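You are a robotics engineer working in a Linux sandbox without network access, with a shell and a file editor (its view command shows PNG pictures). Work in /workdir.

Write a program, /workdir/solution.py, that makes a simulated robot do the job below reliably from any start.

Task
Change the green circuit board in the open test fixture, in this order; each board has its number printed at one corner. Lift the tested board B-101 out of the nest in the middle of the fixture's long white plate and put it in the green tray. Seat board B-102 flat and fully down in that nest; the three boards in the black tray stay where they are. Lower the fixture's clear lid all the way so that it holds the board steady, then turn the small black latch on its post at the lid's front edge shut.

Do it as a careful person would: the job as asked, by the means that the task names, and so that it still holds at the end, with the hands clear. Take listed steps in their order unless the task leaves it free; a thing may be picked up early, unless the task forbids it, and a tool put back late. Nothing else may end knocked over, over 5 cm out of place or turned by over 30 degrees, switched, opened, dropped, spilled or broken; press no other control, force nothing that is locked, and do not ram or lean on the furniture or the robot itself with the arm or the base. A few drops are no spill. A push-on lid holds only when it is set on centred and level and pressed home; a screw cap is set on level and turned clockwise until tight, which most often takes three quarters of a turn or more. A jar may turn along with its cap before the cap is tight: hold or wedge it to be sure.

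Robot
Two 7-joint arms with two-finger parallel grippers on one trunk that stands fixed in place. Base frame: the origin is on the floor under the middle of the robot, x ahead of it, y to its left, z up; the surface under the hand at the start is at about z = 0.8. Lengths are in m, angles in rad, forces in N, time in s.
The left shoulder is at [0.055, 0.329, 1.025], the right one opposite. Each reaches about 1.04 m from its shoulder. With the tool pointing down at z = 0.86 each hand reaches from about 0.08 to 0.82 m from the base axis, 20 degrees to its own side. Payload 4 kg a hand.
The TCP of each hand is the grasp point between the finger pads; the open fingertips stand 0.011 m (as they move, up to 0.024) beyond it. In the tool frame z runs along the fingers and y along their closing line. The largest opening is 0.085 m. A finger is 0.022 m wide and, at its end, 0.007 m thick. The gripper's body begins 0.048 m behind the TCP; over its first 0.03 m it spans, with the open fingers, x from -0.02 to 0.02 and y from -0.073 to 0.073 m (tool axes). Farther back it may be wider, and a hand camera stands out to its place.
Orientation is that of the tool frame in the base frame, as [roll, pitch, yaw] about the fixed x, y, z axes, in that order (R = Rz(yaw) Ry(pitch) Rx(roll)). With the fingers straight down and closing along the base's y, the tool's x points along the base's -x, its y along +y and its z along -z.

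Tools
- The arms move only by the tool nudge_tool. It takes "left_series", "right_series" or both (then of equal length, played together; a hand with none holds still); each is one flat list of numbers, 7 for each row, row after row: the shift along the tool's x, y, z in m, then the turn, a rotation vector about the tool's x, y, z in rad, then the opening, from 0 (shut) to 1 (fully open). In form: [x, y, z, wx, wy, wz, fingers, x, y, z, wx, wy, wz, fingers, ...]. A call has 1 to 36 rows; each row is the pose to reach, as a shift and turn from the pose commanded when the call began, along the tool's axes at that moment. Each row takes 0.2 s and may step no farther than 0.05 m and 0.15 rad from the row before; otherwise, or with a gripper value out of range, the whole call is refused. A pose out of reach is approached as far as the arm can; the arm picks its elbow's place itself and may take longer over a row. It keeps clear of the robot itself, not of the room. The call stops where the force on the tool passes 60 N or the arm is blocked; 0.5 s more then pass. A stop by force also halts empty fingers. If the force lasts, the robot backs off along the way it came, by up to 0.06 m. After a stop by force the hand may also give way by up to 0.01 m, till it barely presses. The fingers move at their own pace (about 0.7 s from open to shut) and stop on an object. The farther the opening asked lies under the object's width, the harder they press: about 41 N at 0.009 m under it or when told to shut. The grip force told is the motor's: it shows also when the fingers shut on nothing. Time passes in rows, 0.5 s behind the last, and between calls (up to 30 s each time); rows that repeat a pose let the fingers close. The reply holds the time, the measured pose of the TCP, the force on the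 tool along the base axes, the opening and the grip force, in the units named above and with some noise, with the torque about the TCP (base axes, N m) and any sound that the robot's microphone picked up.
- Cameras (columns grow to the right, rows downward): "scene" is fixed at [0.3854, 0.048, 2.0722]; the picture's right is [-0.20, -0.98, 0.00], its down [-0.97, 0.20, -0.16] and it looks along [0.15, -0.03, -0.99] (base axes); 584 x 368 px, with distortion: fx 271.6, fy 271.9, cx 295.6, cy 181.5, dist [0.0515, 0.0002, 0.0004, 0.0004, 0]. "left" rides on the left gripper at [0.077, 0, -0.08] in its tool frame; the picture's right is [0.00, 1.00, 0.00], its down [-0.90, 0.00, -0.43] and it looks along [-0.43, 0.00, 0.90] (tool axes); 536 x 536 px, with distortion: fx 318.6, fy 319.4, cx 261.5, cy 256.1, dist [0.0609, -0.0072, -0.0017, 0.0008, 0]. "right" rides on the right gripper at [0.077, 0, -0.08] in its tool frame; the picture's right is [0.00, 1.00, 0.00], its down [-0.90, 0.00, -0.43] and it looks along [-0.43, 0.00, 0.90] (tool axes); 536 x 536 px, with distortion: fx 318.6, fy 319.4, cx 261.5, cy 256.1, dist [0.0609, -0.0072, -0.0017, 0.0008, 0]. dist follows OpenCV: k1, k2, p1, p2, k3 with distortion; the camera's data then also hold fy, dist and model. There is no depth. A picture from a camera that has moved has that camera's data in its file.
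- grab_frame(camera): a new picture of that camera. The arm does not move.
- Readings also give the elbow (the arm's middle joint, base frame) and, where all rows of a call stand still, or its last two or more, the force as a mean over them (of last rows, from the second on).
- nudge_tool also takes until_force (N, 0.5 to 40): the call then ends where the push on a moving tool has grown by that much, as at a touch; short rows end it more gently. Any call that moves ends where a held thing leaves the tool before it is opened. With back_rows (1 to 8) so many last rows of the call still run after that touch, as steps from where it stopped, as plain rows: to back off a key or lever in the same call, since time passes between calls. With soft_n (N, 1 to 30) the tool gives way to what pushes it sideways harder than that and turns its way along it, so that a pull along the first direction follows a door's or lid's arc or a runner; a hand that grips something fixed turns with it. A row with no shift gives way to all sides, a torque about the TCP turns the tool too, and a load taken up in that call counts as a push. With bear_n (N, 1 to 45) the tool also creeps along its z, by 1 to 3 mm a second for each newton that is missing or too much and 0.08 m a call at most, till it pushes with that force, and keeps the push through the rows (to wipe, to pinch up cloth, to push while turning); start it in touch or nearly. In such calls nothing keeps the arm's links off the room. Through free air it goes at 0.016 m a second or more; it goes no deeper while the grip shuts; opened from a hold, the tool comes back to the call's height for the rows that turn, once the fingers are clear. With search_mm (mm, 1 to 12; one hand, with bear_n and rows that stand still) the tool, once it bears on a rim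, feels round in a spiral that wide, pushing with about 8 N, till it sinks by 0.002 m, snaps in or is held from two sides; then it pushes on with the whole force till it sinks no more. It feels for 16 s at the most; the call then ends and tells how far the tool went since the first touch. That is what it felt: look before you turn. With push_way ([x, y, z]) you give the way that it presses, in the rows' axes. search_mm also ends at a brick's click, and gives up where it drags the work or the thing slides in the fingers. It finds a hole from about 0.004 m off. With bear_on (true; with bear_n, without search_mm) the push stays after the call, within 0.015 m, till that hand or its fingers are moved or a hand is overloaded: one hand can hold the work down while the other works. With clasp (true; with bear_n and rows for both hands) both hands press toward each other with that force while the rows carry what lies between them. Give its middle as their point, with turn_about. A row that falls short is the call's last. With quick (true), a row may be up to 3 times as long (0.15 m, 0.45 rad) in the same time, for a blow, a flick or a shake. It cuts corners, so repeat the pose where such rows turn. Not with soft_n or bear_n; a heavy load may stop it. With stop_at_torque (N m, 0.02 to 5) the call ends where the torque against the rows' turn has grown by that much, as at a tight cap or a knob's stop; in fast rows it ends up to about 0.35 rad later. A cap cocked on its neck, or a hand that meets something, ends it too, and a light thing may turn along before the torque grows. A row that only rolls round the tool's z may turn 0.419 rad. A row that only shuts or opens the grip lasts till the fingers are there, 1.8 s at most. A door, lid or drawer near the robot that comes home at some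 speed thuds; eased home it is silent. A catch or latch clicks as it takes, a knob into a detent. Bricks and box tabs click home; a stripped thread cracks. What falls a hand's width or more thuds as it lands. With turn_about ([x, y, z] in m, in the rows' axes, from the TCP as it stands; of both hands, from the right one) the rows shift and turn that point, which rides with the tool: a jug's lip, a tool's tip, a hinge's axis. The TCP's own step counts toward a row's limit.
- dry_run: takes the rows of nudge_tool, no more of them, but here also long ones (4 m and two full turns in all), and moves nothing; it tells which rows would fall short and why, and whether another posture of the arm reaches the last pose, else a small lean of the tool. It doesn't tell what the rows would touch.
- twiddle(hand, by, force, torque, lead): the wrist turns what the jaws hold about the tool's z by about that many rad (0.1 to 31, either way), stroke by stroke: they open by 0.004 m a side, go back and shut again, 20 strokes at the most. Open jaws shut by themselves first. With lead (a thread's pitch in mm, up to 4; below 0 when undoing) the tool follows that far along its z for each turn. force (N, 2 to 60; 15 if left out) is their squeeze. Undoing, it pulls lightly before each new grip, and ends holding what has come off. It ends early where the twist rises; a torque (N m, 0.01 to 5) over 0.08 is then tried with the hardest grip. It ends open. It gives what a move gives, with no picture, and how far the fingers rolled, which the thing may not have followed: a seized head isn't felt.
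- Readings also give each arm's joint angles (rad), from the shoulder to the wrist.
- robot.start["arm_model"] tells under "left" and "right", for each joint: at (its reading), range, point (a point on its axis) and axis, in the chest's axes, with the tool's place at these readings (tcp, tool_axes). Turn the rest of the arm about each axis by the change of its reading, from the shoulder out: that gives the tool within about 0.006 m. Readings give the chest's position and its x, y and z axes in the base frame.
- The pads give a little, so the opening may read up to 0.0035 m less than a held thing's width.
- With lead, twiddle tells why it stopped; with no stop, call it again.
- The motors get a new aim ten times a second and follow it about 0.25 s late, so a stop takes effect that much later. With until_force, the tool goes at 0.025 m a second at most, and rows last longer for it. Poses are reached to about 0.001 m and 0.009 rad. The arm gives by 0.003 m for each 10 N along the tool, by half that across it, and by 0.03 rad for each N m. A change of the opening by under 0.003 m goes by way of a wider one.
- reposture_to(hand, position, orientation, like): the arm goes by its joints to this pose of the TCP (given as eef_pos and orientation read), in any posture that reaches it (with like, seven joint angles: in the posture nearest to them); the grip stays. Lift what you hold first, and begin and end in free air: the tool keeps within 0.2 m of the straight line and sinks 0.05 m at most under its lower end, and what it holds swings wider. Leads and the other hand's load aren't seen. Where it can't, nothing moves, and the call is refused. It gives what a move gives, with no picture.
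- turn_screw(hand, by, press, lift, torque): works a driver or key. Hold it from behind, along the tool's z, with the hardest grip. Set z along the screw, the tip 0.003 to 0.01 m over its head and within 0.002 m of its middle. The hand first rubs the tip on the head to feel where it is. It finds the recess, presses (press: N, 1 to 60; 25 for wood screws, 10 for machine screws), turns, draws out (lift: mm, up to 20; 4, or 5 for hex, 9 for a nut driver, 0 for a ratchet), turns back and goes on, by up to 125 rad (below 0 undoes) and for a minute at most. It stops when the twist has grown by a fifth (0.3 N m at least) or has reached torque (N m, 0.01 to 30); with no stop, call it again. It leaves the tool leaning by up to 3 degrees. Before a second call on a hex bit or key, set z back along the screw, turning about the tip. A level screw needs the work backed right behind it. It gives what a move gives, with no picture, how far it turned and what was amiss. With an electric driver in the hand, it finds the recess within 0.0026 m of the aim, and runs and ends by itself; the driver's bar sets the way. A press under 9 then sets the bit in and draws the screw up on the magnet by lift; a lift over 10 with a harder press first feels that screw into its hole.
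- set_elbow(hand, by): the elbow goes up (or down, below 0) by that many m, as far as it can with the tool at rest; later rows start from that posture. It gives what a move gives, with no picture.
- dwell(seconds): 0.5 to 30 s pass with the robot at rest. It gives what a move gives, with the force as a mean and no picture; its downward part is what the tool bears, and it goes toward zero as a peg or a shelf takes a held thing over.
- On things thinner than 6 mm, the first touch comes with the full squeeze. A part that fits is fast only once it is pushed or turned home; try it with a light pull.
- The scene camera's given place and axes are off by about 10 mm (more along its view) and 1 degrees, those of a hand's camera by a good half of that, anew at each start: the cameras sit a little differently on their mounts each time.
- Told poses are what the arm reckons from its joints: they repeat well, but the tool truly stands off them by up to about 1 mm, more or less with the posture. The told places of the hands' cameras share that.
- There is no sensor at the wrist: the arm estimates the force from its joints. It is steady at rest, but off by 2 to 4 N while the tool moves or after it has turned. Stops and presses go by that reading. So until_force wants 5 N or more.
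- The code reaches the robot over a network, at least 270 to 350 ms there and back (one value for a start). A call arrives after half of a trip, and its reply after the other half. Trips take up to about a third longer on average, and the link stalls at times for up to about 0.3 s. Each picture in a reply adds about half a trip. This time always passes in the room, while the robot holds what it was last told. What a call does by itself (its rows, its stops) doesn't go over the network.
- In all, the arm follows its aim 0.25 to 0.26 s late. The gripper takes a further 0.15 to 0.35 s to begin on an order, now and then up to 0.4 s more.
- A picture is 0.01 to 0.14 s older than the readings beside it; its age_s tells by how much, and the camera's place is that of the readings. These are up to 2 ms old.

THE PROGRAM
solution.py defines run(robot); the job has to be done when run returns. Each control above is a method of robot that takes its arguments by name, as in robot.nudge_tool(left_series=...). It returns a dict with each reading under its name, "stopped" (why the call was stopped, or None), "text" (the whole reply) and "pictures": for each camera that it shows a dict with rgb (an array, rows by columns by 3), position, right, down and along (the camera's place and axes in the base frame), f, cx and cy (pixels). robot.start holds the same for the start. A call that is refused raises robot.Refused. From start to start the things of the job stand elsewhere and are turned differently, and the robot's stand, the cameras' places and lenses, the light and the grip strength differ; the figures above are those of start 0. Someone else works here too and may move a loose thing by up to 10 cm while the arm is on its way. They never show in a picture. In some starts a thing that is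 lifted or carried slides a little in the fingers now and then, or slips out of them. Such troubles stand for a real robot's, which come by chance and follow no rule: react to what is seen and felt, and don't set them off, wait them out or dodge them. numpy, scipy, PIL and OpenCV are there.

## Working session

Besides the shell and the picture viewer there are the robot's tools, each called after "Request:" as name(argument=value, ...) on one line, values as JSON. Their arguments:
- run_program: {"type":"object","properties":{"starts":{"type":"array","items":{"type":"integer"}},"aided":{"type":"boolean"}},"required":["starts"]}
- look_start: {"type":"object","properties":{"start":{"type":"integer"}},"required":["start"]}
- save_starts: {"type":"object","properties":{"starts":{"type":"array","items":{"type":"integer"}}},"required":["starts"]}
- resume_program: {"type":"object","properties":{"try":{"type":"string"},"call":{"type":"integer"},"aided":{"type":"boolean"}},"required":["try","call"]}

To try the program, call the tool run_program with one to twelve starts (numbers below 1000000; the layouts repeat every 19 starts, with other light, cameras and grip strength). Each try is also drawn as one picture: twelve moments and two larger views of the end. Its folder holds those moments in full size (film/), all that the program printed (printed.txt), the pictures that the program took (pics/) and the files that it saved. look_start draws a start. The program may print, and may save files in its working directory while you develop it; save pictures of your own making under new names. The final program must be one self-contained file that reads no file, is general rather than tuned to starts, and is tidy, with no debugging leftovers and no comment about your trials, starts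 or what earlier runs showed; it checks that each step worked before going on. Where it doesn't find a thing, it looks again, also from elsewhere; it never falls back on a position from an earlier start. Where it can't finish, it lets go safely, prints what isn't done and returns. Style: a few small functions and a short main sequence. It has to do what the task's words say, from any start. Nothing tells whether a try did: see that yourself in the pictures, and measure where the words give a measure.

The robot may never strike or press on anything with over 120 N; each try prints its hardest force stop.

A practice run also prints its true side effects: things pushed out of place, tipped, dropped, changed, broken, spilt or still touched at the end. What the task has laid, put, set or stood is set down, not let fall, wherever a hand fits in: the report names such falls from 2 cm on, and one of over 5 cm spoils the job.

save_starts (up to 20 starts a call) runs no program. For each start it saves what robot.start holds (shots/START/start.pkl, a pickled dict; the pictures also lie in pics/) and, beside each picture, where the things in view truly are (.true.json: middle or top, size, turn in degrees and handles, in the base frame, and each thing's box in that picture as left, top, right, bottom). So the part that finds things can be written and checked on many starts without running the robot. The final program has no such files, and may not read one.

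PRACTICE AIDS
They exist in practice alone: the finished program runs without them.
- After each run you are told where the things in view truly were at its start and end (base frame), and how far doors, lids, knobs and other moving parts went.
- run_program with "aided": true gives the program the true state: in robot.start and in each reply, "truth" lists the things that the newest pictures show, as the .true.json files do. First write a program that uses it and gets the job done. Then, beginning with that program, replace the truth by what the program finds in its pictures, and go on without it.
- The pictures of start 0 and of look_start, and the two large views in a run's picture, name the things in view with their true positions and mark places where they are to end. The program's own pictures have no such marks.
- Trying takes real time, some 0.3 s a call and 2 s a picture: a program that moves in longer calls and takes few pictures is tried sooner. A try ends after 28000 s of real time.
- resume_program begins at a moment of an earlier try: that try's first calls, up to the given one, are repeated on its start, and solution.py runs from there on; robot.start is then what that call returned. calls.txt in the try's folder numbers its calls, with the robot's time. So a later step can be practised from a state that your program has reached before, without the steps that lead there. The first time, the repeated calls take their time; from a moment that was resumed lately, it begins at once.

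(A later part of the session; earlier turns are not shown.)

View /tmp/m.png

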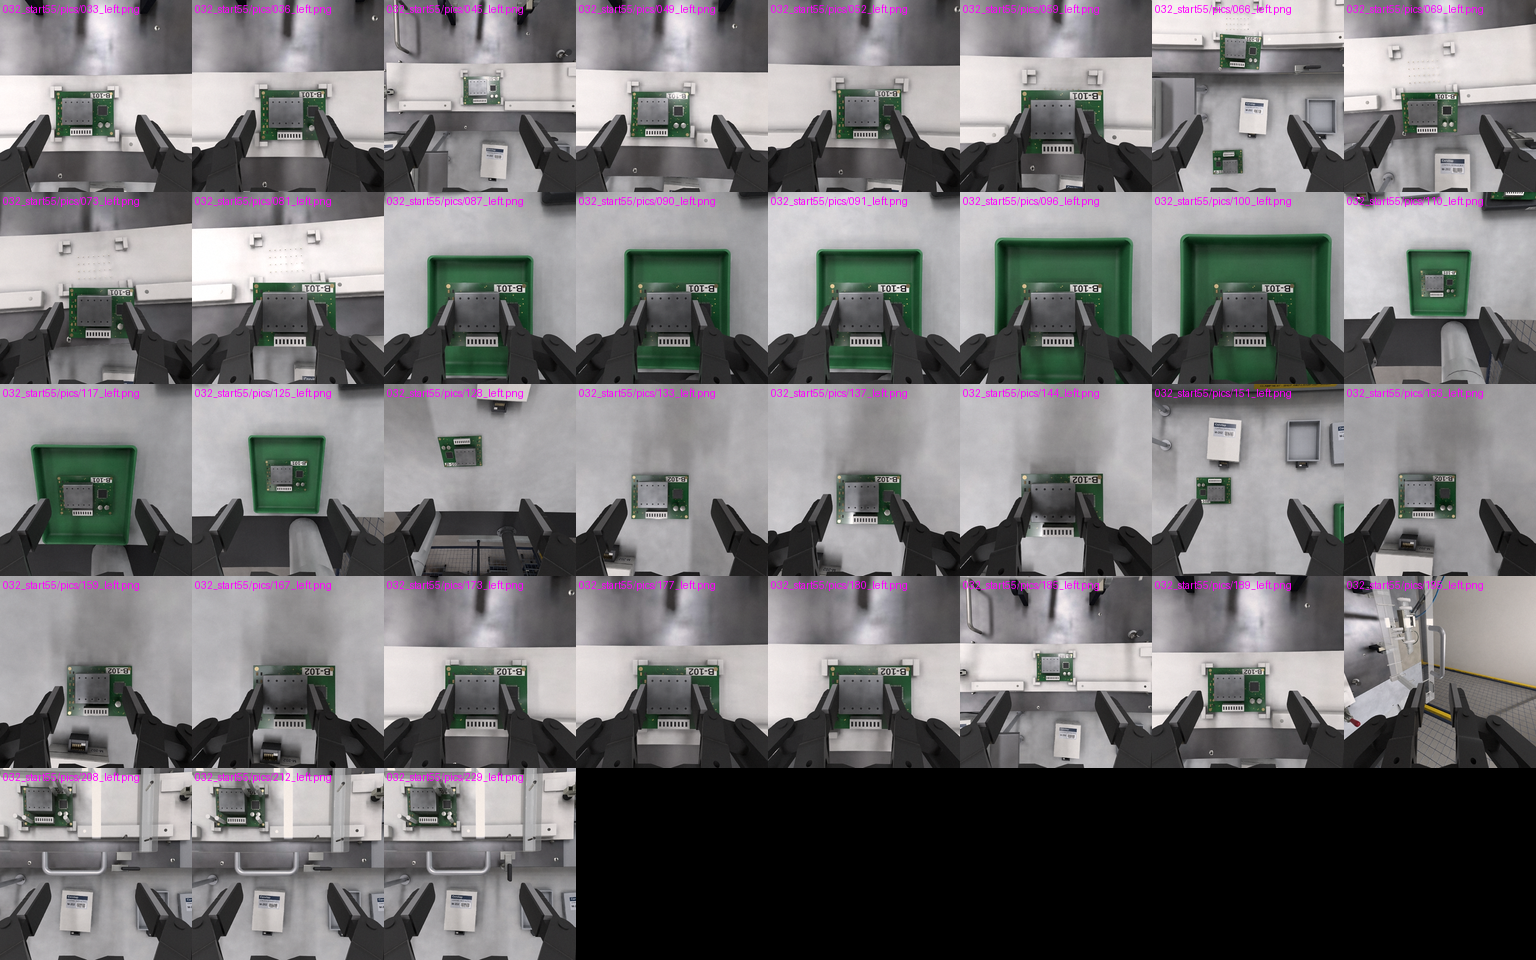

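Request:
run_program(starts=[62,63,64,65,66,67,68,69,70,71,72,73], aided=false)

```text
start 62: the program ran to its end; ended at 251 s after 140 calls; force stops 0; side effects: none; picture: runs/033_start62/film.png
truly, at the start (base frame, m): circuit board middle [0.742, 0.227, 0.909], turned 90.0 degrees; green tray top [0.223, -0.248, 0.803], turned 4.0 degrees; circuit board middle [0.325, 0.238, 0.809], turned -27.0 degrees; board nest top [0.742, 0.227, 0.9], turned 90.0 degrees; acrylic fixture lid middle [0.889, 0.219, 1.099], turned to 72.0 degrees (shut 0.0, open 72.0); lid latch middle [0.627, 0.084, 0.936], turned to 90.0 degrees (shut 0.0, open 90.0); module cover middle [0.548, 0.399, 0.979], turned 90.0 degrees; electronics module middle [0.54, 0.399, 0.971], turned 90.0 degrees; circuit board middle [0.474, -0.335, 0.813], turned 87.0 degrees; board tray middle [0.52, -0.395, 0.811], turned 90.0 degrees; module cover middle [0.505, 0.185, 0.818], turned 86.0 degrees; pass tray middle [0.223, -0.248, 0.811], turned 4.0 degrees; circuit board middle [0.567, -0.335, 0.813], turned 93.0 degrees; electronics module middle [0.497, 0.186, 0.81], turned 86.0 degrees; circuit board middle [0.566, -0.454, 0.813], turned 89.0 degrees; module cover middle [0.52, 0.535, 0.818], turned 93.0 degrees
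truly, at the end (base frame, m): circuit board middle [0.222, -0.247, 0.813], turned 93.0 degrees; green tray top [0.223, -0.248, 0.803], turned 4.0 degrees; circuit board middle [0.743, 0.226, 0.909], turned 90.0 degrees; board nest top [0.742, 0.227, 0.9], turned 90.0 degrees; acrylic fixture lid middle [0.751, 0.219, 0.931], turned to -0.0 degrees (shut 0.0, open 72.0); lid latch middle [0.627, 0.085, 0.936], turned to -0.0 degrees (shut 0.0, open 90.0); module cover middle [0.548, 0.399, 0.979], turned 90.0 degrees; electronics module middle [0.54, 0.399, 0.971], turned 90.0 degrees; console-side clamp lever middle [0.73, 0.493, 0.955], turned to -0.0 degrees (shut 0.0, open 58.0); console-side clamp arm middle [0.73, 0.473, 0.915], turned to 0.0 degrees (shut 0.0, open 90.0); module cover middle [0.52, 0.535, 0.818], turned 93.0 degrees; circuit board middle [0.567, -0.335, 0.813], turned 93.0 degrees; electronics module middle [0.512, 0.535, 0.81], turned 93.0 degrees; board tray middle [0.52, -0.395, 0.811], turned 90.0 degrees; circuit board middle [0.566, -0.454, 0.813], turned 89.0 degrees; circuit board middle [0.474, -0.335, 0.813], turned 87.0 degrees
truly, parts that move: acrylic fixture lid turns from 0 (shut) to 72 (open) degrees: 72 at the start, -0 to 72 on the way, -0 at the end; lid latch turns from 0 (shut) to 90 (open) degrees: 90 at the start, -0 to 90 on the way, -0 at the end; tray-side clamp lever turns from 0 (shut) to 58 (open) degrees: -0 at the start, -0 to -0 on the way, -0 at the end; sprung pressure fingers slides from 0 (shut) to 3 (open) mm: -0 at the start, -0 to 1.4 on the way, 1.4 at the end; tray-side clamp arm turns from 0 (shut) to 90 (open) degrees: 0 at the start, 0 to 0 on the way, 0 at the end; console-side clamp arm turns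 from 0 (shut) to 90 (open) degrees: 0 at the start, 0 to 0 on the way, 0 at the end; console-side clamp lever turns from 0 (shut) to 58 (open) degrees: -0 at the start, -0 to -0 on the way, -0 at the end
Done.

start 63: the program ran to its end; ended at 322 s after 182 calls; force stops 0; side effects: none; picture: runs/033_start63/film.png
truly, at the start (base frame, m): circuit board middle [0.742, 0.227, 0.909], turned 90.0 degrees; green tray top [0.241, -0.188, 0.803], turned -163.0 degrees; circuit board middle [0.32, 0.194, 0.809], turned 64.0 degrees; board nest top [0.742, 0.227, 0.9], turned 90.0 degrees; acrylic fixture lid middle [0.889, 0.219, 1.099], turned to 72.0 degrees (shut 0.0, open 72.0); lid latch middle [0.627, 0.084, 0.936], turned to 90.0 degrees (shut 0.0, open 90.0); module cover middle [0.548, 0.399, 0.979], turned 90.0 degrees; electronics module middle [0.54, 0.399, 0.971], turned 90.0 degrees; circuit board middle [0.474, -0.335, 0.813], turned 87.0 degrees; board tray middle [0.52, -0.395, 0.811], turned 90.0 degrees; module cover middle [0.505, 0.185, 0.818], turned 86.0 degrees; circuit board middle [0.567, -0.335, 0.813], turned 93.0 degrees; electronics module middle [0.497, 0.186, 0.81], turned 86.0 degrees; pass tray middle [0.241, -0.188, 0.811], turned -163.0 degrees; circuit board middle [0.566, -0.454, 0.813], turned 89.0 degrees; module cover middle [0.52, 0.535, 0.818], turned 93.0 degrees
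truly, at the end (base frame, m): circuit board middle [0.24, -0.192, 0.813], turned 105.0 degrees; green tray top [0.241, -0.188, 0.803], turned -163.0 degrees; circuit board middle [0.743, 0.227, 0.909], turned 90.0 degrees; board nest top [0.742, 0.227, 0.9], turned 90.0 degrees; acrylic fixture lid middle [0.751, 0.219, 0.931], turned to -0.0 degrees (shut 0.0, open 72.0); lid latch middle [0.627, 0.085, 0.936], turned to -0.0 degrees (shut 0.0, open 90.0); module cover middle [0.548, 0.399, 0.979], turned 90.0 degrees; electronics module middle [0.54, 0.399, 0.971], turned 90.0 degrees; console-side clamp lever middle [0.73, 0.493, 0.955], turned to -0.0 degrees (shut 0.0, open 58.0); console-side clamp arm middle [0.73, 0.473, 0.915], turned to 0.0 degrees (shut 0.0, open 90.0); module cover middle [0.52, 0.535, 0.818], turned 93.0 degrees; circuit board middle [0.567, -0.335, 0.813], turned 93.0 degrees; board tray middle [0.52, -0.395, 0.811], turned 90.0 degrees; circuit board middle [0.566, -0.454, 0.813], turned 89.0 degrees; electronics module middle [0.512, 0.535, 0.81], turned 93.0 degrees; circuit board middle [0.474, -0.335, 0.813], turned 87.0 degrees
truly, parts that move: acrylic fixture lid turns from 0 (shut) to 72 (open) degrees: 72 at the start, -0 to 72 on the way, -0 at the end; lid latch turns from 0 (shut) to 90 (open) degrees: 90 at the start, -0 to 90 on the way, -0 at the end; tray-side clamp lever turns from 0 (shut) to 58 (open) degrees: -0 at the start, -0 to -0 on the way, -0 at the end; sprung pressure fingers slides from 0 (shut) to 3 (open) mm: -0 at the start, -0 to 1.4 on the way, 1.4 at the end; tray-side clamp arm turns from 0 (shut) to 90 (open) degrees: 0 at the start, 0 to 0 on the way, 0 at the end; console-side clamp arm turns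 from 0 (shut) to 90 (open) degrees: 0 at the start, 0 to 0 on the way, 0 at the end; console-side clamp lever turns from 0 (shut) to 58 (open) degrees: -0 at the start, -0 to -0 on the way, -0 at the end; air cylinder barrel turns from 0 (shut) to -40 (open) degrees: -34.5 at the start, -34.5 to 0 on the way, 0 at the end
Done.

start 64: the program ran to its end; ended at 325 s after 180 calls; force stops 0; side effects: none; picture: runs/033_start64/film.png
truly, at the start (base frame, m): circuit board middle [0.742, 0.127, 0.909], turned 90.0 degrees; green tray top [0.289, -0.247, 0.803], turned -85.0 degrees; circuit board middle [0.246, 0.099, 0.809], turned 85.0 degrees; board nest top [0.742, 0.127, 0.9], turned 90.0 degrees; acrylic fixture lid middle [0.889, 0.119, 1.099], turned to 72.0 degrees (shut 0.0, open 72.0); lid latch middle [0.627, -0.016, 0.936], turned to 90.0 degrees (shut 0.0, open 90.0); module cover middle [0.548, 0.299, 0.979], turned 90.0 degrees; electronics module middle [0.54, 0.299, 0.971], turned 90.0 degrees; pass tray middle [0.289, -0.247, 0.811], turned -85.0 degrees; circuit board middle [0.474, -0.435, 0.813], turned 87.0 degrees; module cover middle [0.52, 0.435, 0.818], turned 93.0 degrees; grey case cover middle [0.5, -0.235, 0.806], turned 94.0 degrees; programming plug middle [0.45, 0.545, 0.847], turned 90.0 degrees; electronics module middle [0.512, 0.435, 0.81], turned 93.0 degrees; circuit board middle [0.567, -0.435, 0.813], turned 93.0 degrees; board tray middle [0.52, -0.495, 0.811], turned 90.0 degrees
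truly, at the end (base frame, m): circuit board middle [0.292, -0.247, 0.813], turned 96.0 degrees; green tray top [0.289, -0.247, 0.803], turned -85.0 degrees; circuit board middle [0.742, 0.127, 0.909], turned 90.0 degrees; board nest top [0.742, 0.127, 0.9], turned 90.0 degrees; acrylic fixture lid middle [0.751, 0.119, 0.931], turned to -0.0 degrees (shut 0.0, open 72.0); lid latch middle [0.627, -0.015, 0.936], turned to -0.0 degrees (shut 0.0, open 90.0); module cover middle [0.548, 0.299, 0.979], turned 90.0 degrees; electronics module middle [0.54, 0.299, 0.971], turned 90.0 degrees; console-side clamp lever middle [0.73, 0.393, 0.955], turned to -0.0 degrees (shut 0.0, open 58.0); console-side clamp arm middle [0.73, 0.373, 0.915], turned to 0.0 degrees (shut 0.0, open 90.0); tray-side clamp lever middle [0.76, -0.165, 0.955], turned to -0.0 degrees (shut 0.0, open 58.0); circuit board middle [0.567, -0.435, 0.813], turned 93.0 degrees; circuit board middle [0.474, -0.435, 0.813], turned 87.0 degrees; programming lead middle [0.572, 0.473, 0.813]; sprung pressure fingers middle [0.741, 0.117, 0.919], slid to 0.0014 (shut 0.0, open 0.003); grey case cover middle [0.5, -0.235, 0.806], turned 94.0 degrees
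truly, parts that move: acrylic fixture lid turns from 0 (shut) to 72 (open) degrees: 72 at the start, -0 to 72 on the way, -0 at the end; lid latch turns from 0 (shut) to 90 (open) degrees: 90 at the start, -0 to 90 on the way, -0 at the end; tray-side clamp lever turns from 0 (shut) to 58 (open) degrees: -0 at the start, -0 to -0 on the way, -0 at the end; tray-side clamp arm turns from 0 (shut) to 90 (open) degrees: 0 at the start, 0 to 0 on the way, 0 at the end; sprung pressure fingers slides from 0 (shut) to 3 (open) mm: -0 at the start, -0 to 1.4 on the way, 1.4 at the end; console-side clamp lever turns from 0 (shut) to 58 (open) degrees: -0 at the start, -0 to -0 on the way, -0 at the end; console-side clamp arm turns from 0 (shut) to 90 (open) degrees: 0 at the start, 0 to 0 on the way, 0 at the end
Done.

start 65: the program ran to its end; ended at 324 s after 186 calls; force stops 0; side effects: none; picture: runs/033_start65/film.png
truly, at the start (base frame, m): circuit board middle [0.742, 0.177, 0.909], turned 90.0 degrees; green tray top [0.222, 0.039, 0.803], turned 79.0 degrees; circuit board middle [0.218, 0.201, 0.809], turned -43.0 degrees; board nest top [0.742, 0.177, 0.9], turned 90.0 degrees; acrylic fixture lid middle [0.889, 0.169, 1.099], turned to 72.0 degrees (shut 0.0, open 72.0); lid latch middle [0.627, 0.034, 0.936], turned to 90.0 degrees (shut 0.0, open 90.0); module cover middle [0.548, 0.349, 0.979], turned 90.0 degrees; electronics module middle [0.54, 0.349, 0.971], turned 90.0 degrees; circuit board middle [0.474, -0.385, 0.813], turned 87.0 degrees; board tray middle [0.52, -0.445, 0.811], turned 90.0 degrees; module cover middle [0.52, 0.485, 0.818], turned 93.0 degrees; circuit board middle [0.567, -0.385, 0.813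], turned 93.0 degrees; grey case cover middle [0.5, -0.185, 0.806], turned 94.0 degrees; electronics module middle [0.512, 0.485, 0.81], turned 93.0 degrees; module cover middle [0.505, 0.135, 0.818], turned 86.0 degrees; programming plug middle [0.45, 0.595, 0.847], turned 90.0 degrees
truly, at the end (base frame, m): circuit board middle [0.222, 0.04, 0.813], turned 78.0 degrees; green tray top [0.222, 0.039, 0.803], turned 79.0 degrees; circuit board middle [0.742, 0.177, 0.909], turned 90.0 degrees; board nest top [0.742, 0.177, 0.9], turned 90.0 degrees; acrylic fixture lid middle [0.751, 0.169, 0.931], turned to -0.0 degrees (shut 0.0, open 72.0); lid latch middle [0.627, 0.035, 0.936], turned to -0.0 degrees (shut 0.0, open 90.0); module cover middle [0.548, 0.349, 0.979], turned 90.0 degrees; electronics module middle [0.54, 0.349, 0.971], turned 90.0 degrees; console-side clamp lever middle [0.73, 0.443, 0.955], turned to -0.0 degrees (shut 0.0, open 58.0); console-side clamp arm middle [0.73, 0.423, 0.915], turned to 0.0 degrees (shut 0.0, open 90.0); module cover middle [0.52, 0.485, 0.818], turned 93.0 degrees; circuit board middle [0.567, -0.385, 0.813], turned 93.0 degrees; electronics module middle [0.512, 0.485, 0.81], turned 93.0 degrees; circuit board middle [0.474, -0.385, 0.813], turned 87.0 degrees; programming lead middle [0.572, 0.523, 0.813]; board tray middle [0.52, -0.445, 0.811], turned 90.0 degrees
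truly, parts that move: acrylic fixture lid turns from 0 (shut) to 72 (open) degrees: 72 at the start, -0 to 72 on the way, -0 at the end; lid latch turns from 0 (shut) to 90 (open) degrees: 90 at the start, -0 to 90 on the way, -0 at the end; tray-side clamp lever turns from 0 (shut) to 58 (open) degrees: -0 at the start, -0 to -0 on the way, -0 at the end; sprung pressure fingers slides from 0 (shut) to 3 (open) mm: -0 at the start, -0 to 1.4 on the way, 1.4 at the end; tray-side clamp arm turns from 0 (shut) to 90 (open) degrees: 0 at the start, 0 to 0 on the way, 0 at the end; console-side clamp arm turns from 0 (shut) to 90 (open) degrees: 0 at the start, 0 to 0 on the way, 0 at the end; console-side clamp lever turns from 0 (shut) to 58 (open) degrees: -0 at the start, -0 to -0 on the way, -0 at the end
Done.

start 66: the program ran to its end; ended at 291 s after 168 calls; force stops 0; side effects: none; picture: runs/033_start66/film.png
truly, at the start (base frame, m): circuit board middle [0.742, 0.177, 0.909], turned 90.0 degrees; green tray top [0.29, -0.318, 0.803], turned -118.0 degrees; circuit board middle [0.26, 0.152, 0.809], turned -138.0 degrees; board nest top [0.742, 0.177, 0.9], turned 90.0 degrees; acrylic fixture lid middle [0.889, 0.169, 1.099], turned to 72.0 degrees (shut 0.0, open 72.0); lid latch middle [0.627, 0.034, 0.936], turned to 90.0 degrees (shut 0.0, open 90.0); module cover middle [0.548, 0.349, 0.979], turned 90.0 degrees; electronics module middle [0.54, 0.349, 0.971], turned 90.0 degrees; pass tray middle [0.29, -0.318, 0.811], turned -118.0 degrees; circuit board middle [0.474, -0.385, 0.813], turned 87.0 degrees; board tray middle [0.52, -0.445, 0.811], turned 90.0 degrees; module cover middle [0.52, 0.485, 0.818],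 turned 93.0 degrees; grey case cover middle [0.5, -0.185, 0.806], turned 94.0 degrees; circuit board middle [0.567, -0.385, 0.813], turned 93.0 degrees; electronics module middle [0.512, 0.485, 0.81], turned 93.0 degrees; module cover middle [0.505, 0.135, 0.818], turned 86.0 degrees
truly, at the end (base frame, m): circuit board middle [0.29, -0.321, 0.813], turned 63.0 degrees; green tray top [0.29, -0.318, 0.803], turned -118.0 degrees; circuit board middle [0.743, 0.177, 0.909], turned 90.0 degrees; board nest top [0.742, 0.177, 0.9], turned 90.0 degrees; acrylic fixture lid middle [0.751, 0.169, 0.931], turned to -0.0 degrees (shut 0.0, open 72.0); lid latch middle [0.627, 0.035, 0.936], turned to -0.0 degrees (shut 0.0, open 90.0); module cover middle [0.548, 0.349, 0.979], turned 90.0 degrees; electronics module middle [0.54, 0.349, 0.971], turned 90.0 degrees; console-side clamp lever middle [0.73, 0.443, 0.955], turned to -0.0 degrees (shut 0.0, open 58.0); console-side clamp arm middle [0.73, 0.423, 0.915], turned to 0.0 degrees (shut 0.0, open 90.0); module cover middle [0.52, 0.485, 0.818], turned 93.0 degrees; circuit board middle [0.567, -0.385, 0.813], turned 93.0 degrees; electronics module middle [0.512, 0.485, 0.81], turned 93.0 degrees; circuit board middle [0.474, -0.385, 0.813], turned 87.0 degrees; board tray middle [0.52, -0.445, 0.811], turned 90.0 degrees; programming lead middle [0.572, 0.523, 0.813]
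truly, parts that move: acrylic fixture lid turns from 0 (shut) to 72 (open) degrees: 72 at the start, -0 to 72 on the way, -0 at the end; lid latch turns from 0 (shut) to 90 (open) degrees: 90 at the start, -0 to 90 on the way, -0 at the end; tray-side clamp lever turns from 0 (shut) to 58 (open) degrees: -0 at the start, -0 to -0 on the way, -0 at the end; sprung pressure fingers slides from 0 (shut) to 3 (open) mm: -0 at the start, -0 to 1.4 on the way, 1.4 at the end; tray-side clamp arm turns from 0 (shut) to 90 (open) degrees: 0 at the start, 0 to 0 on the way, 0 at the end; console-side clamp arm turns from 0 (shut) to 90 (open) degrees: 0 at the start, 0 to 0 on the way, 0 at the end; console-side clamp lever turns from 0 (shut) to 58 (open) degrees: -0 at the start, -0 to -0 on the way, -0 at the end
Done.

start 67: the program ran to its end; ended at 256 s after 140 calls; force stops 0; side effects: none; picture: runs/033_start67/film.png
truly, at the start (base frame, m): circuit board middle [0.742, 0.077, 0.909], turned 90.0 degrees; green tray top [0.3, -0.3, 0.803], turned 28.0 degrees; circuit board middle [0.33, 0.087, 0.809], turned 107.0 degrees; board nest top [0.742, 0.077, 0.9], turned 90.0 degrees; acrylic fixture lid middle [0.889, 0.069, 1.099], turned to 72.0 degrees (shut 0.0, open 72.0); lid latch middle [0.627, -0.066, 0.936], turned to 90.0 degrees (shut 0.0, open 90.0); module cover middle [0.548, 0.249, 0.979], turned 90.0 degrees; electronics module middle [0.54, 0.249, 0.971], turned 90.0 degrees; grey case cover middle [0.5, -0.285, 0.806], turned 94.0 degrees; programming plug middle [0.45, 0.495, 0.847], turned 90.0 degrees; tray-side clamp lever middle [0.76, -0.215, 0.955], turned to -0.0 degrees (shut 0.0, open 58.0); module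 cover middle [0.52, 0.385, 0.818], turned 93.0 degrees; circuit board middle [0.474, -0.485, 0.813], turned 87.0 degrees; electronics module middle [0.512, 0.385, 0.81], turned 93.0 degrees; circuit board middle [0.567, -0.485, 0.813], turned 93.0 degrees; grey module case middle [0.497, -0.17, 0.807], turned 90.0 degrees
truly, at the end (base frame, m): circuit board middle [0.3, -0.301, 0.813], turned 30.0 degrees; green tray top [0.3, -0.3, 0.803], turned 28.0 degrees; circuit board middle [0.742, 0.077, 0.909], turned 90.0 degrees; board nest top [0.742, 0.077, 0.9], turned 90.0 degrees; acrylic fixture lid middle [0.751, 0.069, 0.931], turned to -0.0 degrees (shut 0.0, open 72.0); lid latch middle [0.627, -0.065, 0.936], turned to -0.0 degrees (shut 0.0, open 90.0); module cover middle [0.548, 0.249, 0.979], turned 90.0 degrees; electronics module middle [0.54, 0.249, 0.971], turned 90.0 degrees; console-side clamp lever middle [0.73, 0.343, 0.955], turned to -0.0 degrees (shut 0.0, open 58.0); console-side clamp arm middle [0.73, 0.323, 0.915], turned to 0.0 degrees (shut 0.0, open 90.0); tray-side clamp lever middle [0.76, -0.215, 0.955], turned to -0.0 degrees (shut 0.0, open 58.0); tray-side clamp arm middle [0.76, -0.194, 0.915], turned to 0.0 degrees (shut 0.0, open 90.0); grey case cover middle [0.5, -0.285, 0.806], turned 94.0 degrees; programming lead middle [0.572, 0.423, 0.813]; circuit board middle [0.567, -0.485, 0.813], turned 93.0 degrees; sprung pressure fingers middle [0.741, 0.067, 0.919], slid to 0.0014 (shut 0.0, open 0.003)
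truly, parts that move: acrylic fixture lid turns from 0 (shut) to 72 (open) degrees: 72 at the start, -0 to 72 on the way, -0 at the end; lid latch turns from 0 (shut) to 90 (open) degrees: 90 at the start, -0 to 90 on the way, -0 at the end; tray-side clamp lever turns from 0 (shut) to 58 (open) degrees: -0 at the start, -0 to -0 on the way, -0 at the end; tray-side clamp arm turns from 0 (shut) to 90 (open) degrees: 0 at the start, 0 to 0 on the way, 0 at the end; flash button slides from 0 (shut) to 4 (open) mm: -0 at the start, -0 to -0 on the way, -0 at the end; sprung pressure fingers slides from 0 (shut) to 3 (open) mm: -0 at the start, -0 to 1.4 on the way, 1.4 at the end; console-side clamp lever turns from 0 (shut) to 58 (open) degrees: -0 at the start, -0 to -0 on the way, -0 at the end; console-side clamp arm turns from 0 (shut) to 90 (open) degrees: 0 at the start, 0 to 0 on the way, 0 at the end
Done.

start 68: the program ran to its end; ended at 244 s after 135 calls; force stops 0; side effects: none; picture: runs/033_start68/film.png
truly, at the start (base frame, m): circuit board middle [0.742, 0.127, 0.909], turned 90.0 degrees; green tray top [0.265, -0.139, 0.803], turned -60.0 degrees; circuit board middle [0.255, 0.095, 0.809], turned 104.0 degrees; board nest top [0.742, 0.127, 0.9], turned 90.0 degrees; acrylic fixture lid middle [0.889, 0.119, 1.099], turned to 72.0 degrees (shut 0.0, open 72.0); lid latch middle [0.627, -0.016, 0.936], turned to 90.0 degrees (shut 0.0, open 90.0); module cover middle [0.548, 0.299, 0.979], turned 90.0 degrees; electronics module middle [0.54, 0.299, 0.971], turned 90.0 degrees; circuit board middle [0.474, -0.435, 0.813], turned 87.0 degrees; module cover middle [0.52, 0.435, 0.818], turned 93.0 degrees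; grey case cover middle [0.5, -0.235, 0.806], turned 94.0 degrees; programming plug middle [0.45, 0.545, 0.847], turned 90.0 degrees; electronics module middle [0.512, 0.435, 0.81], turned 93.0 degrees; circuit board middle [0.567, -0.435, 0.813], turned 93.0 degrees; board tray middle [0.52, -0.495, 0.811], turned 90.0 degrees; pass tray middle [0.265, -0.139, 0.811], turned -60.0 degrees
truly, at the end (base frame, m): circuit board middle [0.265, -0.138, 0.813], turned 30.0 degrees; green tray top [0.265, -0.139, 0.803], turned -60.0 degrees; circuit board middle [0.742, 0.127, 0.909], turned 90.0 degrees; board nest top [0.742, 0.127, 0.9], turned 90.0 degrees; acrylic fixture lid middle [0.751, 0.119, 0.931], turned to -0.0 degrees (shut 0.0, open 72.0); lid latch middle [0.627, -0.015, 0.936], turned to -0.0 degrees (shut 0.0, open 90.0); module cover middle [0.548, 0.299, 0.979], turned 90.0 degrees; electronics module middle [0.54, 0.299, 0.971], turned 90.0 degrees; console-side clamp lever middle [0.73, 0.393, 0.955], turned to -0.0 degrees (shut 0.0, open 58.0); console-side clamp arm middle [0.73, 0.373, 0.915], turned to 0.0 degrees (shut 0.0, open 90.0); tray-side clamp lever middle [0.76, -0.165, 0.955], turned to -0.0 degrees (shut 0.0, open 58.0); module cover middle [0.52, 0.435, 0.818], turned 93.0 degrees; circuit board middle [0.567, -0.435, 0.813], turned 93.0 degrees; electronics module middle [0.512, 0.435, 0.81], turned 93.0 degrees; programming lead middle [0.572, 0.473, 0.813]; circuit board middle [0.474, -0.435, 0.813], turned 87.0 degrees
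truly, parts that move: acrylic fixture lid turns from 0 (shut) to 72 (open) degrees: 72 at the start, -0 to 72 on the way, -0 at the end; lid latch turns from 0 (shut) to 90 (open) degrees: 90 at the start, -0 to 90 on the way, -0 at the end; tray-side clamp lever turns from 0 (shut) to 58 (open) degrees: -0 at the start, -0 to -0 on the way, -0 at the end; tray-side clamp arm turns from 0 (shut) to 90 (open) degrees: 0 at the start, 0 to 0 on the way, 0 at the end; sprung pressure fingers slides from 0 (shut) to 3 (open) mm: -0 at the start, -0 to 1.4 on the way, 1.4 at the end; console-side clamp lever turns from 0 (shut) to 58 (open) degrees: -0 at the start, -0 to -0 on the way, -0 at the end; console-side clamp arm turns from 0 (shut) to 90 (open) degrees: 0 at the start, 0 to 0 on the way, 0 at the end
Done.

start 69: the program ran to its end; ended at 239 s after 131 calls; force stops 0; side effects: none; picture: runs/033_start69/film.png
truly, at the start (base frame, m): circuit board middle [0.742, 0.177, 0.909], turned 90.0 degrees; green tray top [0.224, -0.013, 0.803], turned -91.0 degrees; circuit board middle [0.352, 0.207, 0.809], turned -22.0 degrees; board nest top [0.742, 0.177, 0.9], turned 90.0 degrees; acrylic fixture lid middle [0.889, 0.169, 1.099], turned to 72.0 degrees (shut 0.0, open 72.0); lid latch middle [0.627, 0.034, 0.936], turned to 90.0 degrees (shut 0.0, open 90.0); module cover middle [0.548, 0.349, 0.979], turned 90.0 degrees; electronics module middle [0.54, 0.349, 0.971], turned 90.0 degrees; circuit board middle [0.474, -0.385, 0.813], turned 87.0 degrees; board tray middle [0.52, -0.445, 0.811], turned 90.0 degrees; module cover middle [0.52, 0.485, 0.818], turned 93.0 degrees; grey case cover middle [0.5, -0.185, 0.806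], turned 94.0 degrees; circuit board middle [0.567, -0.385, 0.813], turned 93.0 degrees; electronics module middle [0.512, 0.485, 0.81], turned 93.0 degrees; module cover middle [0.505, 0.135, 0.818], turned 86.0 degrees; programming plug middle [0.45, 0.595, 0.847], turned 90.0 degrees
truly, at the end (base frame, m): circuit board middle [0.227, -0.012, 0.813], turned 90.0 degrees; green tray top [0.224, -0.013, 0.803], turned -91.0 degrees; circuit board middle [0.743, 0.177, 0.909], turned 90.0 degrees; board nest top [0.742, 0.177, 0.9], turned 90.0 degrees; acrylic fixture lid middle [0.751, 0.169, 0.931], turned to -0.0 degrees (shut 0.0, open 72.0); lid latch middle [0.627, 0.035, 0.936], turned to -0.0 degrees (shut 0.0, open 90.0); module cover middle [0.548, 0.349, 0.979], turned 90.0 degrees; electronics module middle [0.54, 0.349, 0.971], turned 90.0 degrees; console-side clamp lever middle [0.73, 0.443, 0.955], turned to -0.0 degrees (shut 0.0, open 58.0); console-side clamp arm middle [0.73, 0.423, 0.915], turned to 0.0 degrees (shut 0.0, open 90.0); module cover middle [0.52, 0.485, 0.818], turned 93.0 degrees; circuit board middle [0.567, -0.385, 0.813], turned 93.0 degrees; electronics module middle [0.512, 0.485, 0.81], turned 93.0 degrees; circuit board middle [0.474, -0.385, 0.813], turned 87.0 degrees; programming lead middle [0.572, 0.523, 0.813]; board tray middle [0.52, -0.445, 0.811], turned 90.0 degrees
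truly, parts that move: acrylic fixture lid turns from 0 (shut) to 72 (open) degrees: 72 at the start, -0 to 72 on the way, -0 at the end; lid latch turns from 0 (shut) to 90 (open) degrees: 90 at the start, -0 to 90 on the way, -0 at the end; tray-side clamp lever turns from 0 (shut) to 58 (open) degrees: -0 at the start, -0 to -0 on the way, -0 at the end; sprung pressure fingers slides from 0 (shut) to 3 (open) mm: -0 at the start, -0 to 1.4 on the way, 1.4 at the end; tray-side clamp arm turns from 0 (shut) to 90 (open) degrees: 0 at the start, 0 to 0 on the way, 0 at the end; console-side clamp arm turns from 0 (shut) to 90 (open) degrees: 0 at the start, 0 to 0 on the way, 0 at the end; console-side clamp lever turns from 0 (shut) to 58 (open) degrees: -0 at the start, -0 to -0 on the way, -0 at the end
Done.

start 70: the program ran to its end; ended at 291 s after 166 calls; force stops 0; side effects: none; picture: runs/033_start70/film.png
truly, at the start (base frame, m): circuit board middle [0.792, 0.177, 0.909], turned 90.0 degrees; green tray top [0.279, -0.291, 0.803], turned -92.0 degrees; circuit board middle [0.289, 0.156, 0.809], turned -108.0 degrees; board nest top [0.792, 0.177, 0.9], turned 90.0 degrees; acrylic fixture lid middle [0.939, 0.169, 1.099], turned to 72.0 degrees (shut 0.0, open 72.0); lid latch middle [0.677, 0.034, 0.936], turned to 90.0 degrees (shut 0.0, open 90.0); module cover middle [0.598, 0.349, 0.979], turned 90.0 degrees; electronics module middle [0.59, 0.349, 0.971], turned 90.0 degrees; pass tray middle [0.279, -0.291, 0.811], turned -92.0 degrees; circuit board middle [0.524, -0.385, 0.813], turned 87.0 degrees; board tray middle [0.57, -0.445, 0.811], turned 90.0 degrees; module cover middle [0.57, 0.485, 0.818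], turned 93.0 degrees; grey case cover middle [0.55, -0.185, 0.806], turned 94.0 degrees; electronics module middle [0.562, 0.485, 0.81], turned 93.0 degrees; circuit board middle [0.617, -0.385, 0.813], turned 93.0 degrees; programming plug middle [0.5, 0.595, 0.847], turned 90.0 degrees
truly, at the end (base frame, m): circuit board middle [0.28, -0.293, 0.813], turned 90.0 degrees; green tray top [0.279, -0.291, 0.803], turned -92.0 degrees; circuit board middle [0.793, 0.177, 0.909], turned 90.0 degrees; board nest top [0.792, 0.177, 0.9], turned 90.0 degrees; acrylic fixture lid middle [0.801, 0.169, 0.931], turned to -0.0 degrees (shut 0.0, open 72.0); lid latch middle [0.677, 0.035, 0.936], turned to -0.0 degrees (shut 0.0, open 90.0); module cover middle [0.598, 0.349, 0.979], turned 90.0 degrees; electronics module middle [0.59, 0.349, 0.971], turned 90.0 degrees; console-side clamp lever middle [0.78, 0.443, 0.955], turned to -0.0 degrees (shut 0.0, open 58.0); console-side clamp arm middle [0.78, 0.423, 0.915], turned to 0.0 degrees (shut 0.0, open 90.0); module cover middle [0.57, 0.485, 0.818], turned 93.0 degrees; circuit board middle [0.524, -0.385, 0.813], turned 87.0 degrees; circuit board middle [0.617, -0.385, 0.813], turned 93.0 degrees; electronics module middle [0.562, 0.485, 0.81], turned 93.0 degrees; board tray middle [0.57, -0.445, 0.811], turned 90.0 degrees; programming lead middle [0.622, 0.523, 0.813]
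truly, parts that move: acrylic fixture lid turns from 0 (shut) to 72 (open) degrees: 72 at the start, -0 to 72 on the way, -0 at the end; lid latch turns from 0 (shut) to 90 (open) degrees: 90 at the start, -0 to 90 on the way, -0 at the end; tray-side clamp lever turns from 0 (shut) to 58 (open) degrees: -0 at the start, -0 to -0 on the way, -0 at the end; sprung pressure fingers slides from 0 (shut) to 3 (open) mm: -0 at the start, -0 to 1.4 on the way, 1.4 at the end; console-side clamp arm turns from 0 (shut) to 90 (open) degrees: 0 at the start, 0 to 0 on the way, 0 at the end; console-side clamp lever turns from 0 (shut) to 58 (open) degrees: -0 at the start, -0 to -0 on the way, -0 at the end; tray-side clamp arm turns from 0 (shut) to 90 (open) degrees: 0 at the start, 0 to 0 on the way, 0 at the end
Done.

start 71: the program ran to its end; ended at 236 s after 135 calls; force stops 0; side effects: none; picture: runs/033_start71/film.png
truly, at the start (base frame, m): circuit board middle [0.742, 0.127, 0.909], turned 90.0 degrees; green tray top [0.241, -0.198, 0.803], turned 140.0 degrees; circuit board middle [0.234, 0.154, 0.809], turned -95.0 degrees; board nest top [0.742, 0.127, 0.9], turned 90.0 degrees; acrylic fixture lid middle [0.889, 0.119, 1.099], turned to 72.0 degrees (shut 0.0, open 72.0); lid latch middle [0.627, -0.016, 0.936], turned to 90.0 degrees (shut 0.0, open 90.0); module cover middle [0.548, 0.299, 0.979], turned 90.0 degrees; electronics module middle [0.54, 0.299, 0.971], turned 90.0 degrees; circuit board middle [0.474, -0.435, 0.813], turned 87.0 degrees; module cover middle [0.52, 0.435, 0.818], turned 93.0 degrees; grey case cover middle [0.5, -0.235, 0.806], turned 94.0 degrees; programming plug middle [0.45, 0.545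, 0.847], turned 90.0 degrees; electronics module middle [0.512, 0.435, 0.81], turned 93.0 degrees; pass tray middle [0.241, -0.198, 0.811], turned 140.0 degrees; circuit board middle [0.567, -0.435, 0.813], turned 93.0 degrees; board tray middle [0.52, -0.495, 0.811], turned 90.0 degrees
truly, at the end (base frame, m): circuit board middle [0.242, -0.199, 0.813], turned 51.0 degrees; green tray top [0.241, -0.198, 0.803], turned 140.0 degrees; circuit board middle [0.742, 0.128, 0.909], turned 90.0 degrees; board nest top [0.742, 0.127, 0.9], turned 90.0 degrees; acrylic fixture lid middle [0.751, 0.119, 0.931], turned to -0.0 degrees (shut 0.0, open 72.0); lid latch middle [0.627, -0.015, 0.936], turned to -0.0 degrees (shut 0.0, open 90.0); module cover middle [0.548, 0.299, 0.979], turned 90.0 degrees; electronics module middle [0.54, 0.299, 0.971], turned 90.0 degrees; console-side clamp lever middle [0.73, 0.393, 0.955], turned to -0.0 degrees (shut 0.0, open 58.0); console-side clamp arm middle [0.73, 0.373, 0.915], turned to 0.0 degrees (shut 0.0, open 90.0); tray-side clamp lever middle [0.76, -0.165, 0.955], turned to -0.0 degrees (shut 0.0, open 58.0); module cover middle [0.52, 0.435, 0.818], turned 93.0 degrees; circuit board middle [0.567, -0.435, 0.813], turned 93.0 degrees; electronics module middle [0.512, 0.435, 0.81], turned 93.0 degrees; programming lead middle [0.572, 0.473, 0.813]; circuit board middle [0.474, -0.435, 0.813], turned 87.0 degrees
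truly, parts that move: acrylic fixture lid turns from 0 (shut) to 72 (open) degrees: 72 at the start, -0 to 72 on the way, -0 at the end; lid latch turns from 0 (shut) to 90 (open) degrees: 90 at the start, -0 to 90 on the way, -0 at the end; tray-side clamp lever turns from 0 (shut) to 58 (open) degrees: -0 at the start, -0 to -0 on the way, -0 at the end; tray-side clamp arm turns from 0 (shut) to 90 (open) degrees: 0 at the start, 0 to 0 on the way, 0 at the end; sprung pressure fingers slides from 0 (shut) to 3 (open) mm: -0 at the start, -0 to 1.4 on the way, 1.4 at the end; console-side clamp lever turns from 0 (shut) to 58 (open) degrees: -0 at the start, -0 to -0 on the way, -0 at the end; console-side clamp arm turns from 0 (shut) to 90 (open) degrees: 0 at the start, 0 to 0 on the way, 0 at the end; air cylinder barrel turns from 0 (shut) to -40 (open) degrees: -34.5 at the start, -34.5 to 0 on the way, 0 at the end
Done.

start 72: the program ran to its end; ended at 242 s after 132 calls; force stops 0; side effects: none; picture: runs/033_start72/film.png
truly, at the start (base frame, m): circuit board middle [0.742, 0.177, 0.909], turned 90.0 degrees; green tray top [0.259, -0.212, 0.803], turned 58.0 degrees; circuit board middle [0.34, 0.165, 0.809], turned -84.0 degrees; board nest top [0.742, 0.177, 0.9], turned 90.0 degrees; acrylic fixture lid middle [0.889, 0.169, 1.099], turned to 72.0 degrees (shut 0.0, open 72.0); lid latch middle [0.627, 0.034, 0.936], turned to 90.0 degrees (shut 0.0, open 90.0); module cover middle [0.548, 0.349, 0.979], turned 90.0 degrees; electronics module middle [0.54, 0.349, 0.971], turned 90.0 degrees; circuit board middle [0.474, -0.385, 0.813], turned 87.0 degrees; pass tray middle [0.259, -0.212, 0.811], turned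 58.0 degrees; board tray middle [0.52, -0.445, 0.811], turned 90.0 degrees; module cover middle [0.52, 0.485, 0.818], turned 93.0 degrees; grey case cover middle [0.5, -0.185, 0.806], turned 94.0 degrees; circuit board middle [0.567, -0.385, 0.813], turned 93.0 degrees; electronics module middle [0.512, 0.485, 0.81], turned 93.0 degrees; module cover middle [0.505, 0.135, 0.818], turned 86.0 degrees
truly, at the end (base frame, m): circuit board middle [0.261, -0.212, 0.813], turned 57.0 degrees; green tray top [0.259, -0.212, 0.803], turned 58.0 degrees; circuit board middle [0.742, 0.177, 0.909], turned 90.0 degrees; board nest top [0.742, 0.177, 0.9], turned 90.0 degrees; acrylic fixture lid middle [0.751, 0.169, 0.931], turned to -0.0 degrees (shut 0.0, open 72.0); lid latch middle [0.627, 0.035, 0.936], turned to -0.0 degrees (shut 0.0, open 90.0); module cover middle [0.548, 0.349, 0.979], turned 90.0 degrees; electronics module middle [0.54, 0.349, 0.971], turned 90.0 degrees; console-side clamp lever middle [0.73, 0.443, 0.955], turned to -0.0 degrees (shut 0.0, open 58.0); console-side clamp arm middle [0.73, 0.423, 0.915], turned to 0.0 degrees (shut 0.0, open 90.0); module cover middle [0.52, 0.485, 0.818], turned 93.0 degrees; circuit board middle [0.567, -0.385, 0.813], turned 93.0 degrees; circuit board middle [0.474, -0.385, 0.813], turned 87.0 degrees; electronics module middle [0.512, 0.485, 0.81], turned 93.0 degrees; board tray middle [0.52, -0.445, 0.811], turned 90.0 degrees; programming lead middle [0.572, 0.523, 0.813]
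truly, parts that move: acrylic fixture lid turns from 0 (shut) to 72 (open) degrees: 72 at the start, 0 to 72 on the way, -0 at the end; lid latch turns from 0 (shut) to 90 (open) degrees: 90 at the start, -0 to 90 on the way, -0 at the end; tray-side clamp lever turns from 0 (shut) to 58 (open) degrees: -0 at the start, -0 to -0 on the way, -0 at the end; sprung pressure fingers slides from 0 (shut) to 3 (open) mm: -0 at the start, -0 to 1.4 on the way, 1.4 at the end; tray-side clamp arm turns from 0 (shut) to 90 (open) degrees: 0 at the start, 0 to 0 on the way, 0 at the end; console-side clamp arm turns from 0 (shut) to 90 (open) degrees: 0 at the start, 0 to 0 on the way, 0 at the end; console-side clamp lever turns from 0 (shut) to 58 (open) degrees: -0 at the start, -0 to -0 on the way, -0 at the end; air cylinder barrel turns from 0 (shut) to -40 (open) degrees: -34.5 at the start, -34.5 to -0 on the way, 0 at the end
Done.

start 73: the program ran to its end; ended at 226 s after 132 calls; force stops 0; side effects: none; picture: runs/033_start73/film.png
truly, at the start (base frame, m): circuit board middle [0.742, 0.127, 0.909], turned 90.0 degrees; green tray top [0.284, -0.087, 0.803], turned -128.0 degrees; circuit board middle [0.363, 0.098, 0.809], turned 165.0 degrees; board nest top [0.742, 0.127, 0.9], turned 90.0 degrees; acrylic fixture lid middle [0.889, 0.119, 1.099], turned to 72.0 degrees (shut 0.0, open 72.0); lid latch middle [0.627, -0.016, 0.936], turned to 90.0 degrees (shut 0.0, open 90.0); module cover middle [0.548, 0.299, 0.979], turned 90.0 degrees; electronics module middle [0.54, 0.299, 0.971], turned 90.0 degrees; circuit board middle [0.474, -0.435, 0.813], turned 87.0 degrees; module cover middle [0.52, 0.435, 0.818], turned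 93.0 degrees; grey case cover middle [0.5, -0.235, 0.806], turned 94.0 degrees; programming plug middle [0.45, 0.545, 0.847], turned 90.0 degrees; electronics module middle [0.512, 0.435, 0.81], turned 93.0 degrees; circuit board middle [0.567, -0.435, 0.813], turned 93.0 degrees; board tray middle [0.52, -0.495, 0.811], turned 90.0 degrees; programming lead middle [0.572, 0.473, 0.813]
truly, at the end (base frame, m): circuit board middle [0.284, -0.087, 0.813], turned 51.0 degrees; green tray top [0.284, -0.087, 0.803], turned -127.0 degrees; circuit board middle [0.742, 0.127, 0.909], turned 90.0 degrees; board nest top [0.742, 0.127, 0.9], turned 90.0 degrees; acrylic fixture lid middle [0.751, 0.119, 0.931], turned to -0.0 degrees (shut 0.0, open 72.0); lid latch middle [0.627, -0.015, 0.936], turned to -0.0 degrees (shut 0.0, open 90.0); module cover middle [0.548, 0.299, 0.979], turned 90.0 degrees; electronics module middle [0.54, 0.299, 0.971], turned 90.0 degrees; console-side clamp lever middle [0.73, 0.393, 0.955], turned to -0.0 degrees (shut 0.0, open 58.0); console-side clamp arm middle [0.73, 0.373, 0.915], turned to 0.0 degrees (shut 0.0, open 90.0); tray-side clamp lever middle [0.76, -0.165, 0.955], turned to -0.0 degrees (shut 0.0, open 58.0); module cover middle [0.52, 0.435, 0.818], turned 93.0 degrees; circuit board middle [0.567, -0.435, 0.813], turned 93.0 degrees; electronics module middle [0.512, 0.435, 0.81], turned 93.0 degrees; circuit board middle [0.474, -0.435, 0.813], turned 87.0 degrees; programming lead middle [0.572, 0.473, 0.813]
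truly, parts that move: acrylic fixture lid turns from 0 (shut) to 72 (open) degrees: 72 at the start, -0 to 72 on the way, -0 at the end; lid latch turns from 0 (shut) to 90 (open) degrees: 90 at the start, -0 to 90 on the way, -0 at the end; tray-side clamp lever turns from 0 (shut) to 58 (open) degrees: -0 at the start, -0 to -0 on the way, -0 at the end; tray-side clamp arm turns from 0 (shut) to 90 (open) degrees: 0 at the start, 0 to 0 on the way, 0 at the end; sprung pressure fingers slides from 0 (shut) to 3 (open) mm: -0 at the start, -0 to 1.4 on the way, 1.4 at the end; console-side clamp lever turns from 0 (shut) to 58 (open) degrees: -0 at the start, -0 to -0 on the way, -0 at the end; console-side clamp arm turns from 0 (shut) to 90 (open) degrees: 0 at the start, 0 to 0 on the way, 0 at the end; air cylinder barrel turns from 0 (shut) to -40 (open) degrees: -34.5 at the start, -34.5 to 0 on the way, 0 at the end
Done.
```

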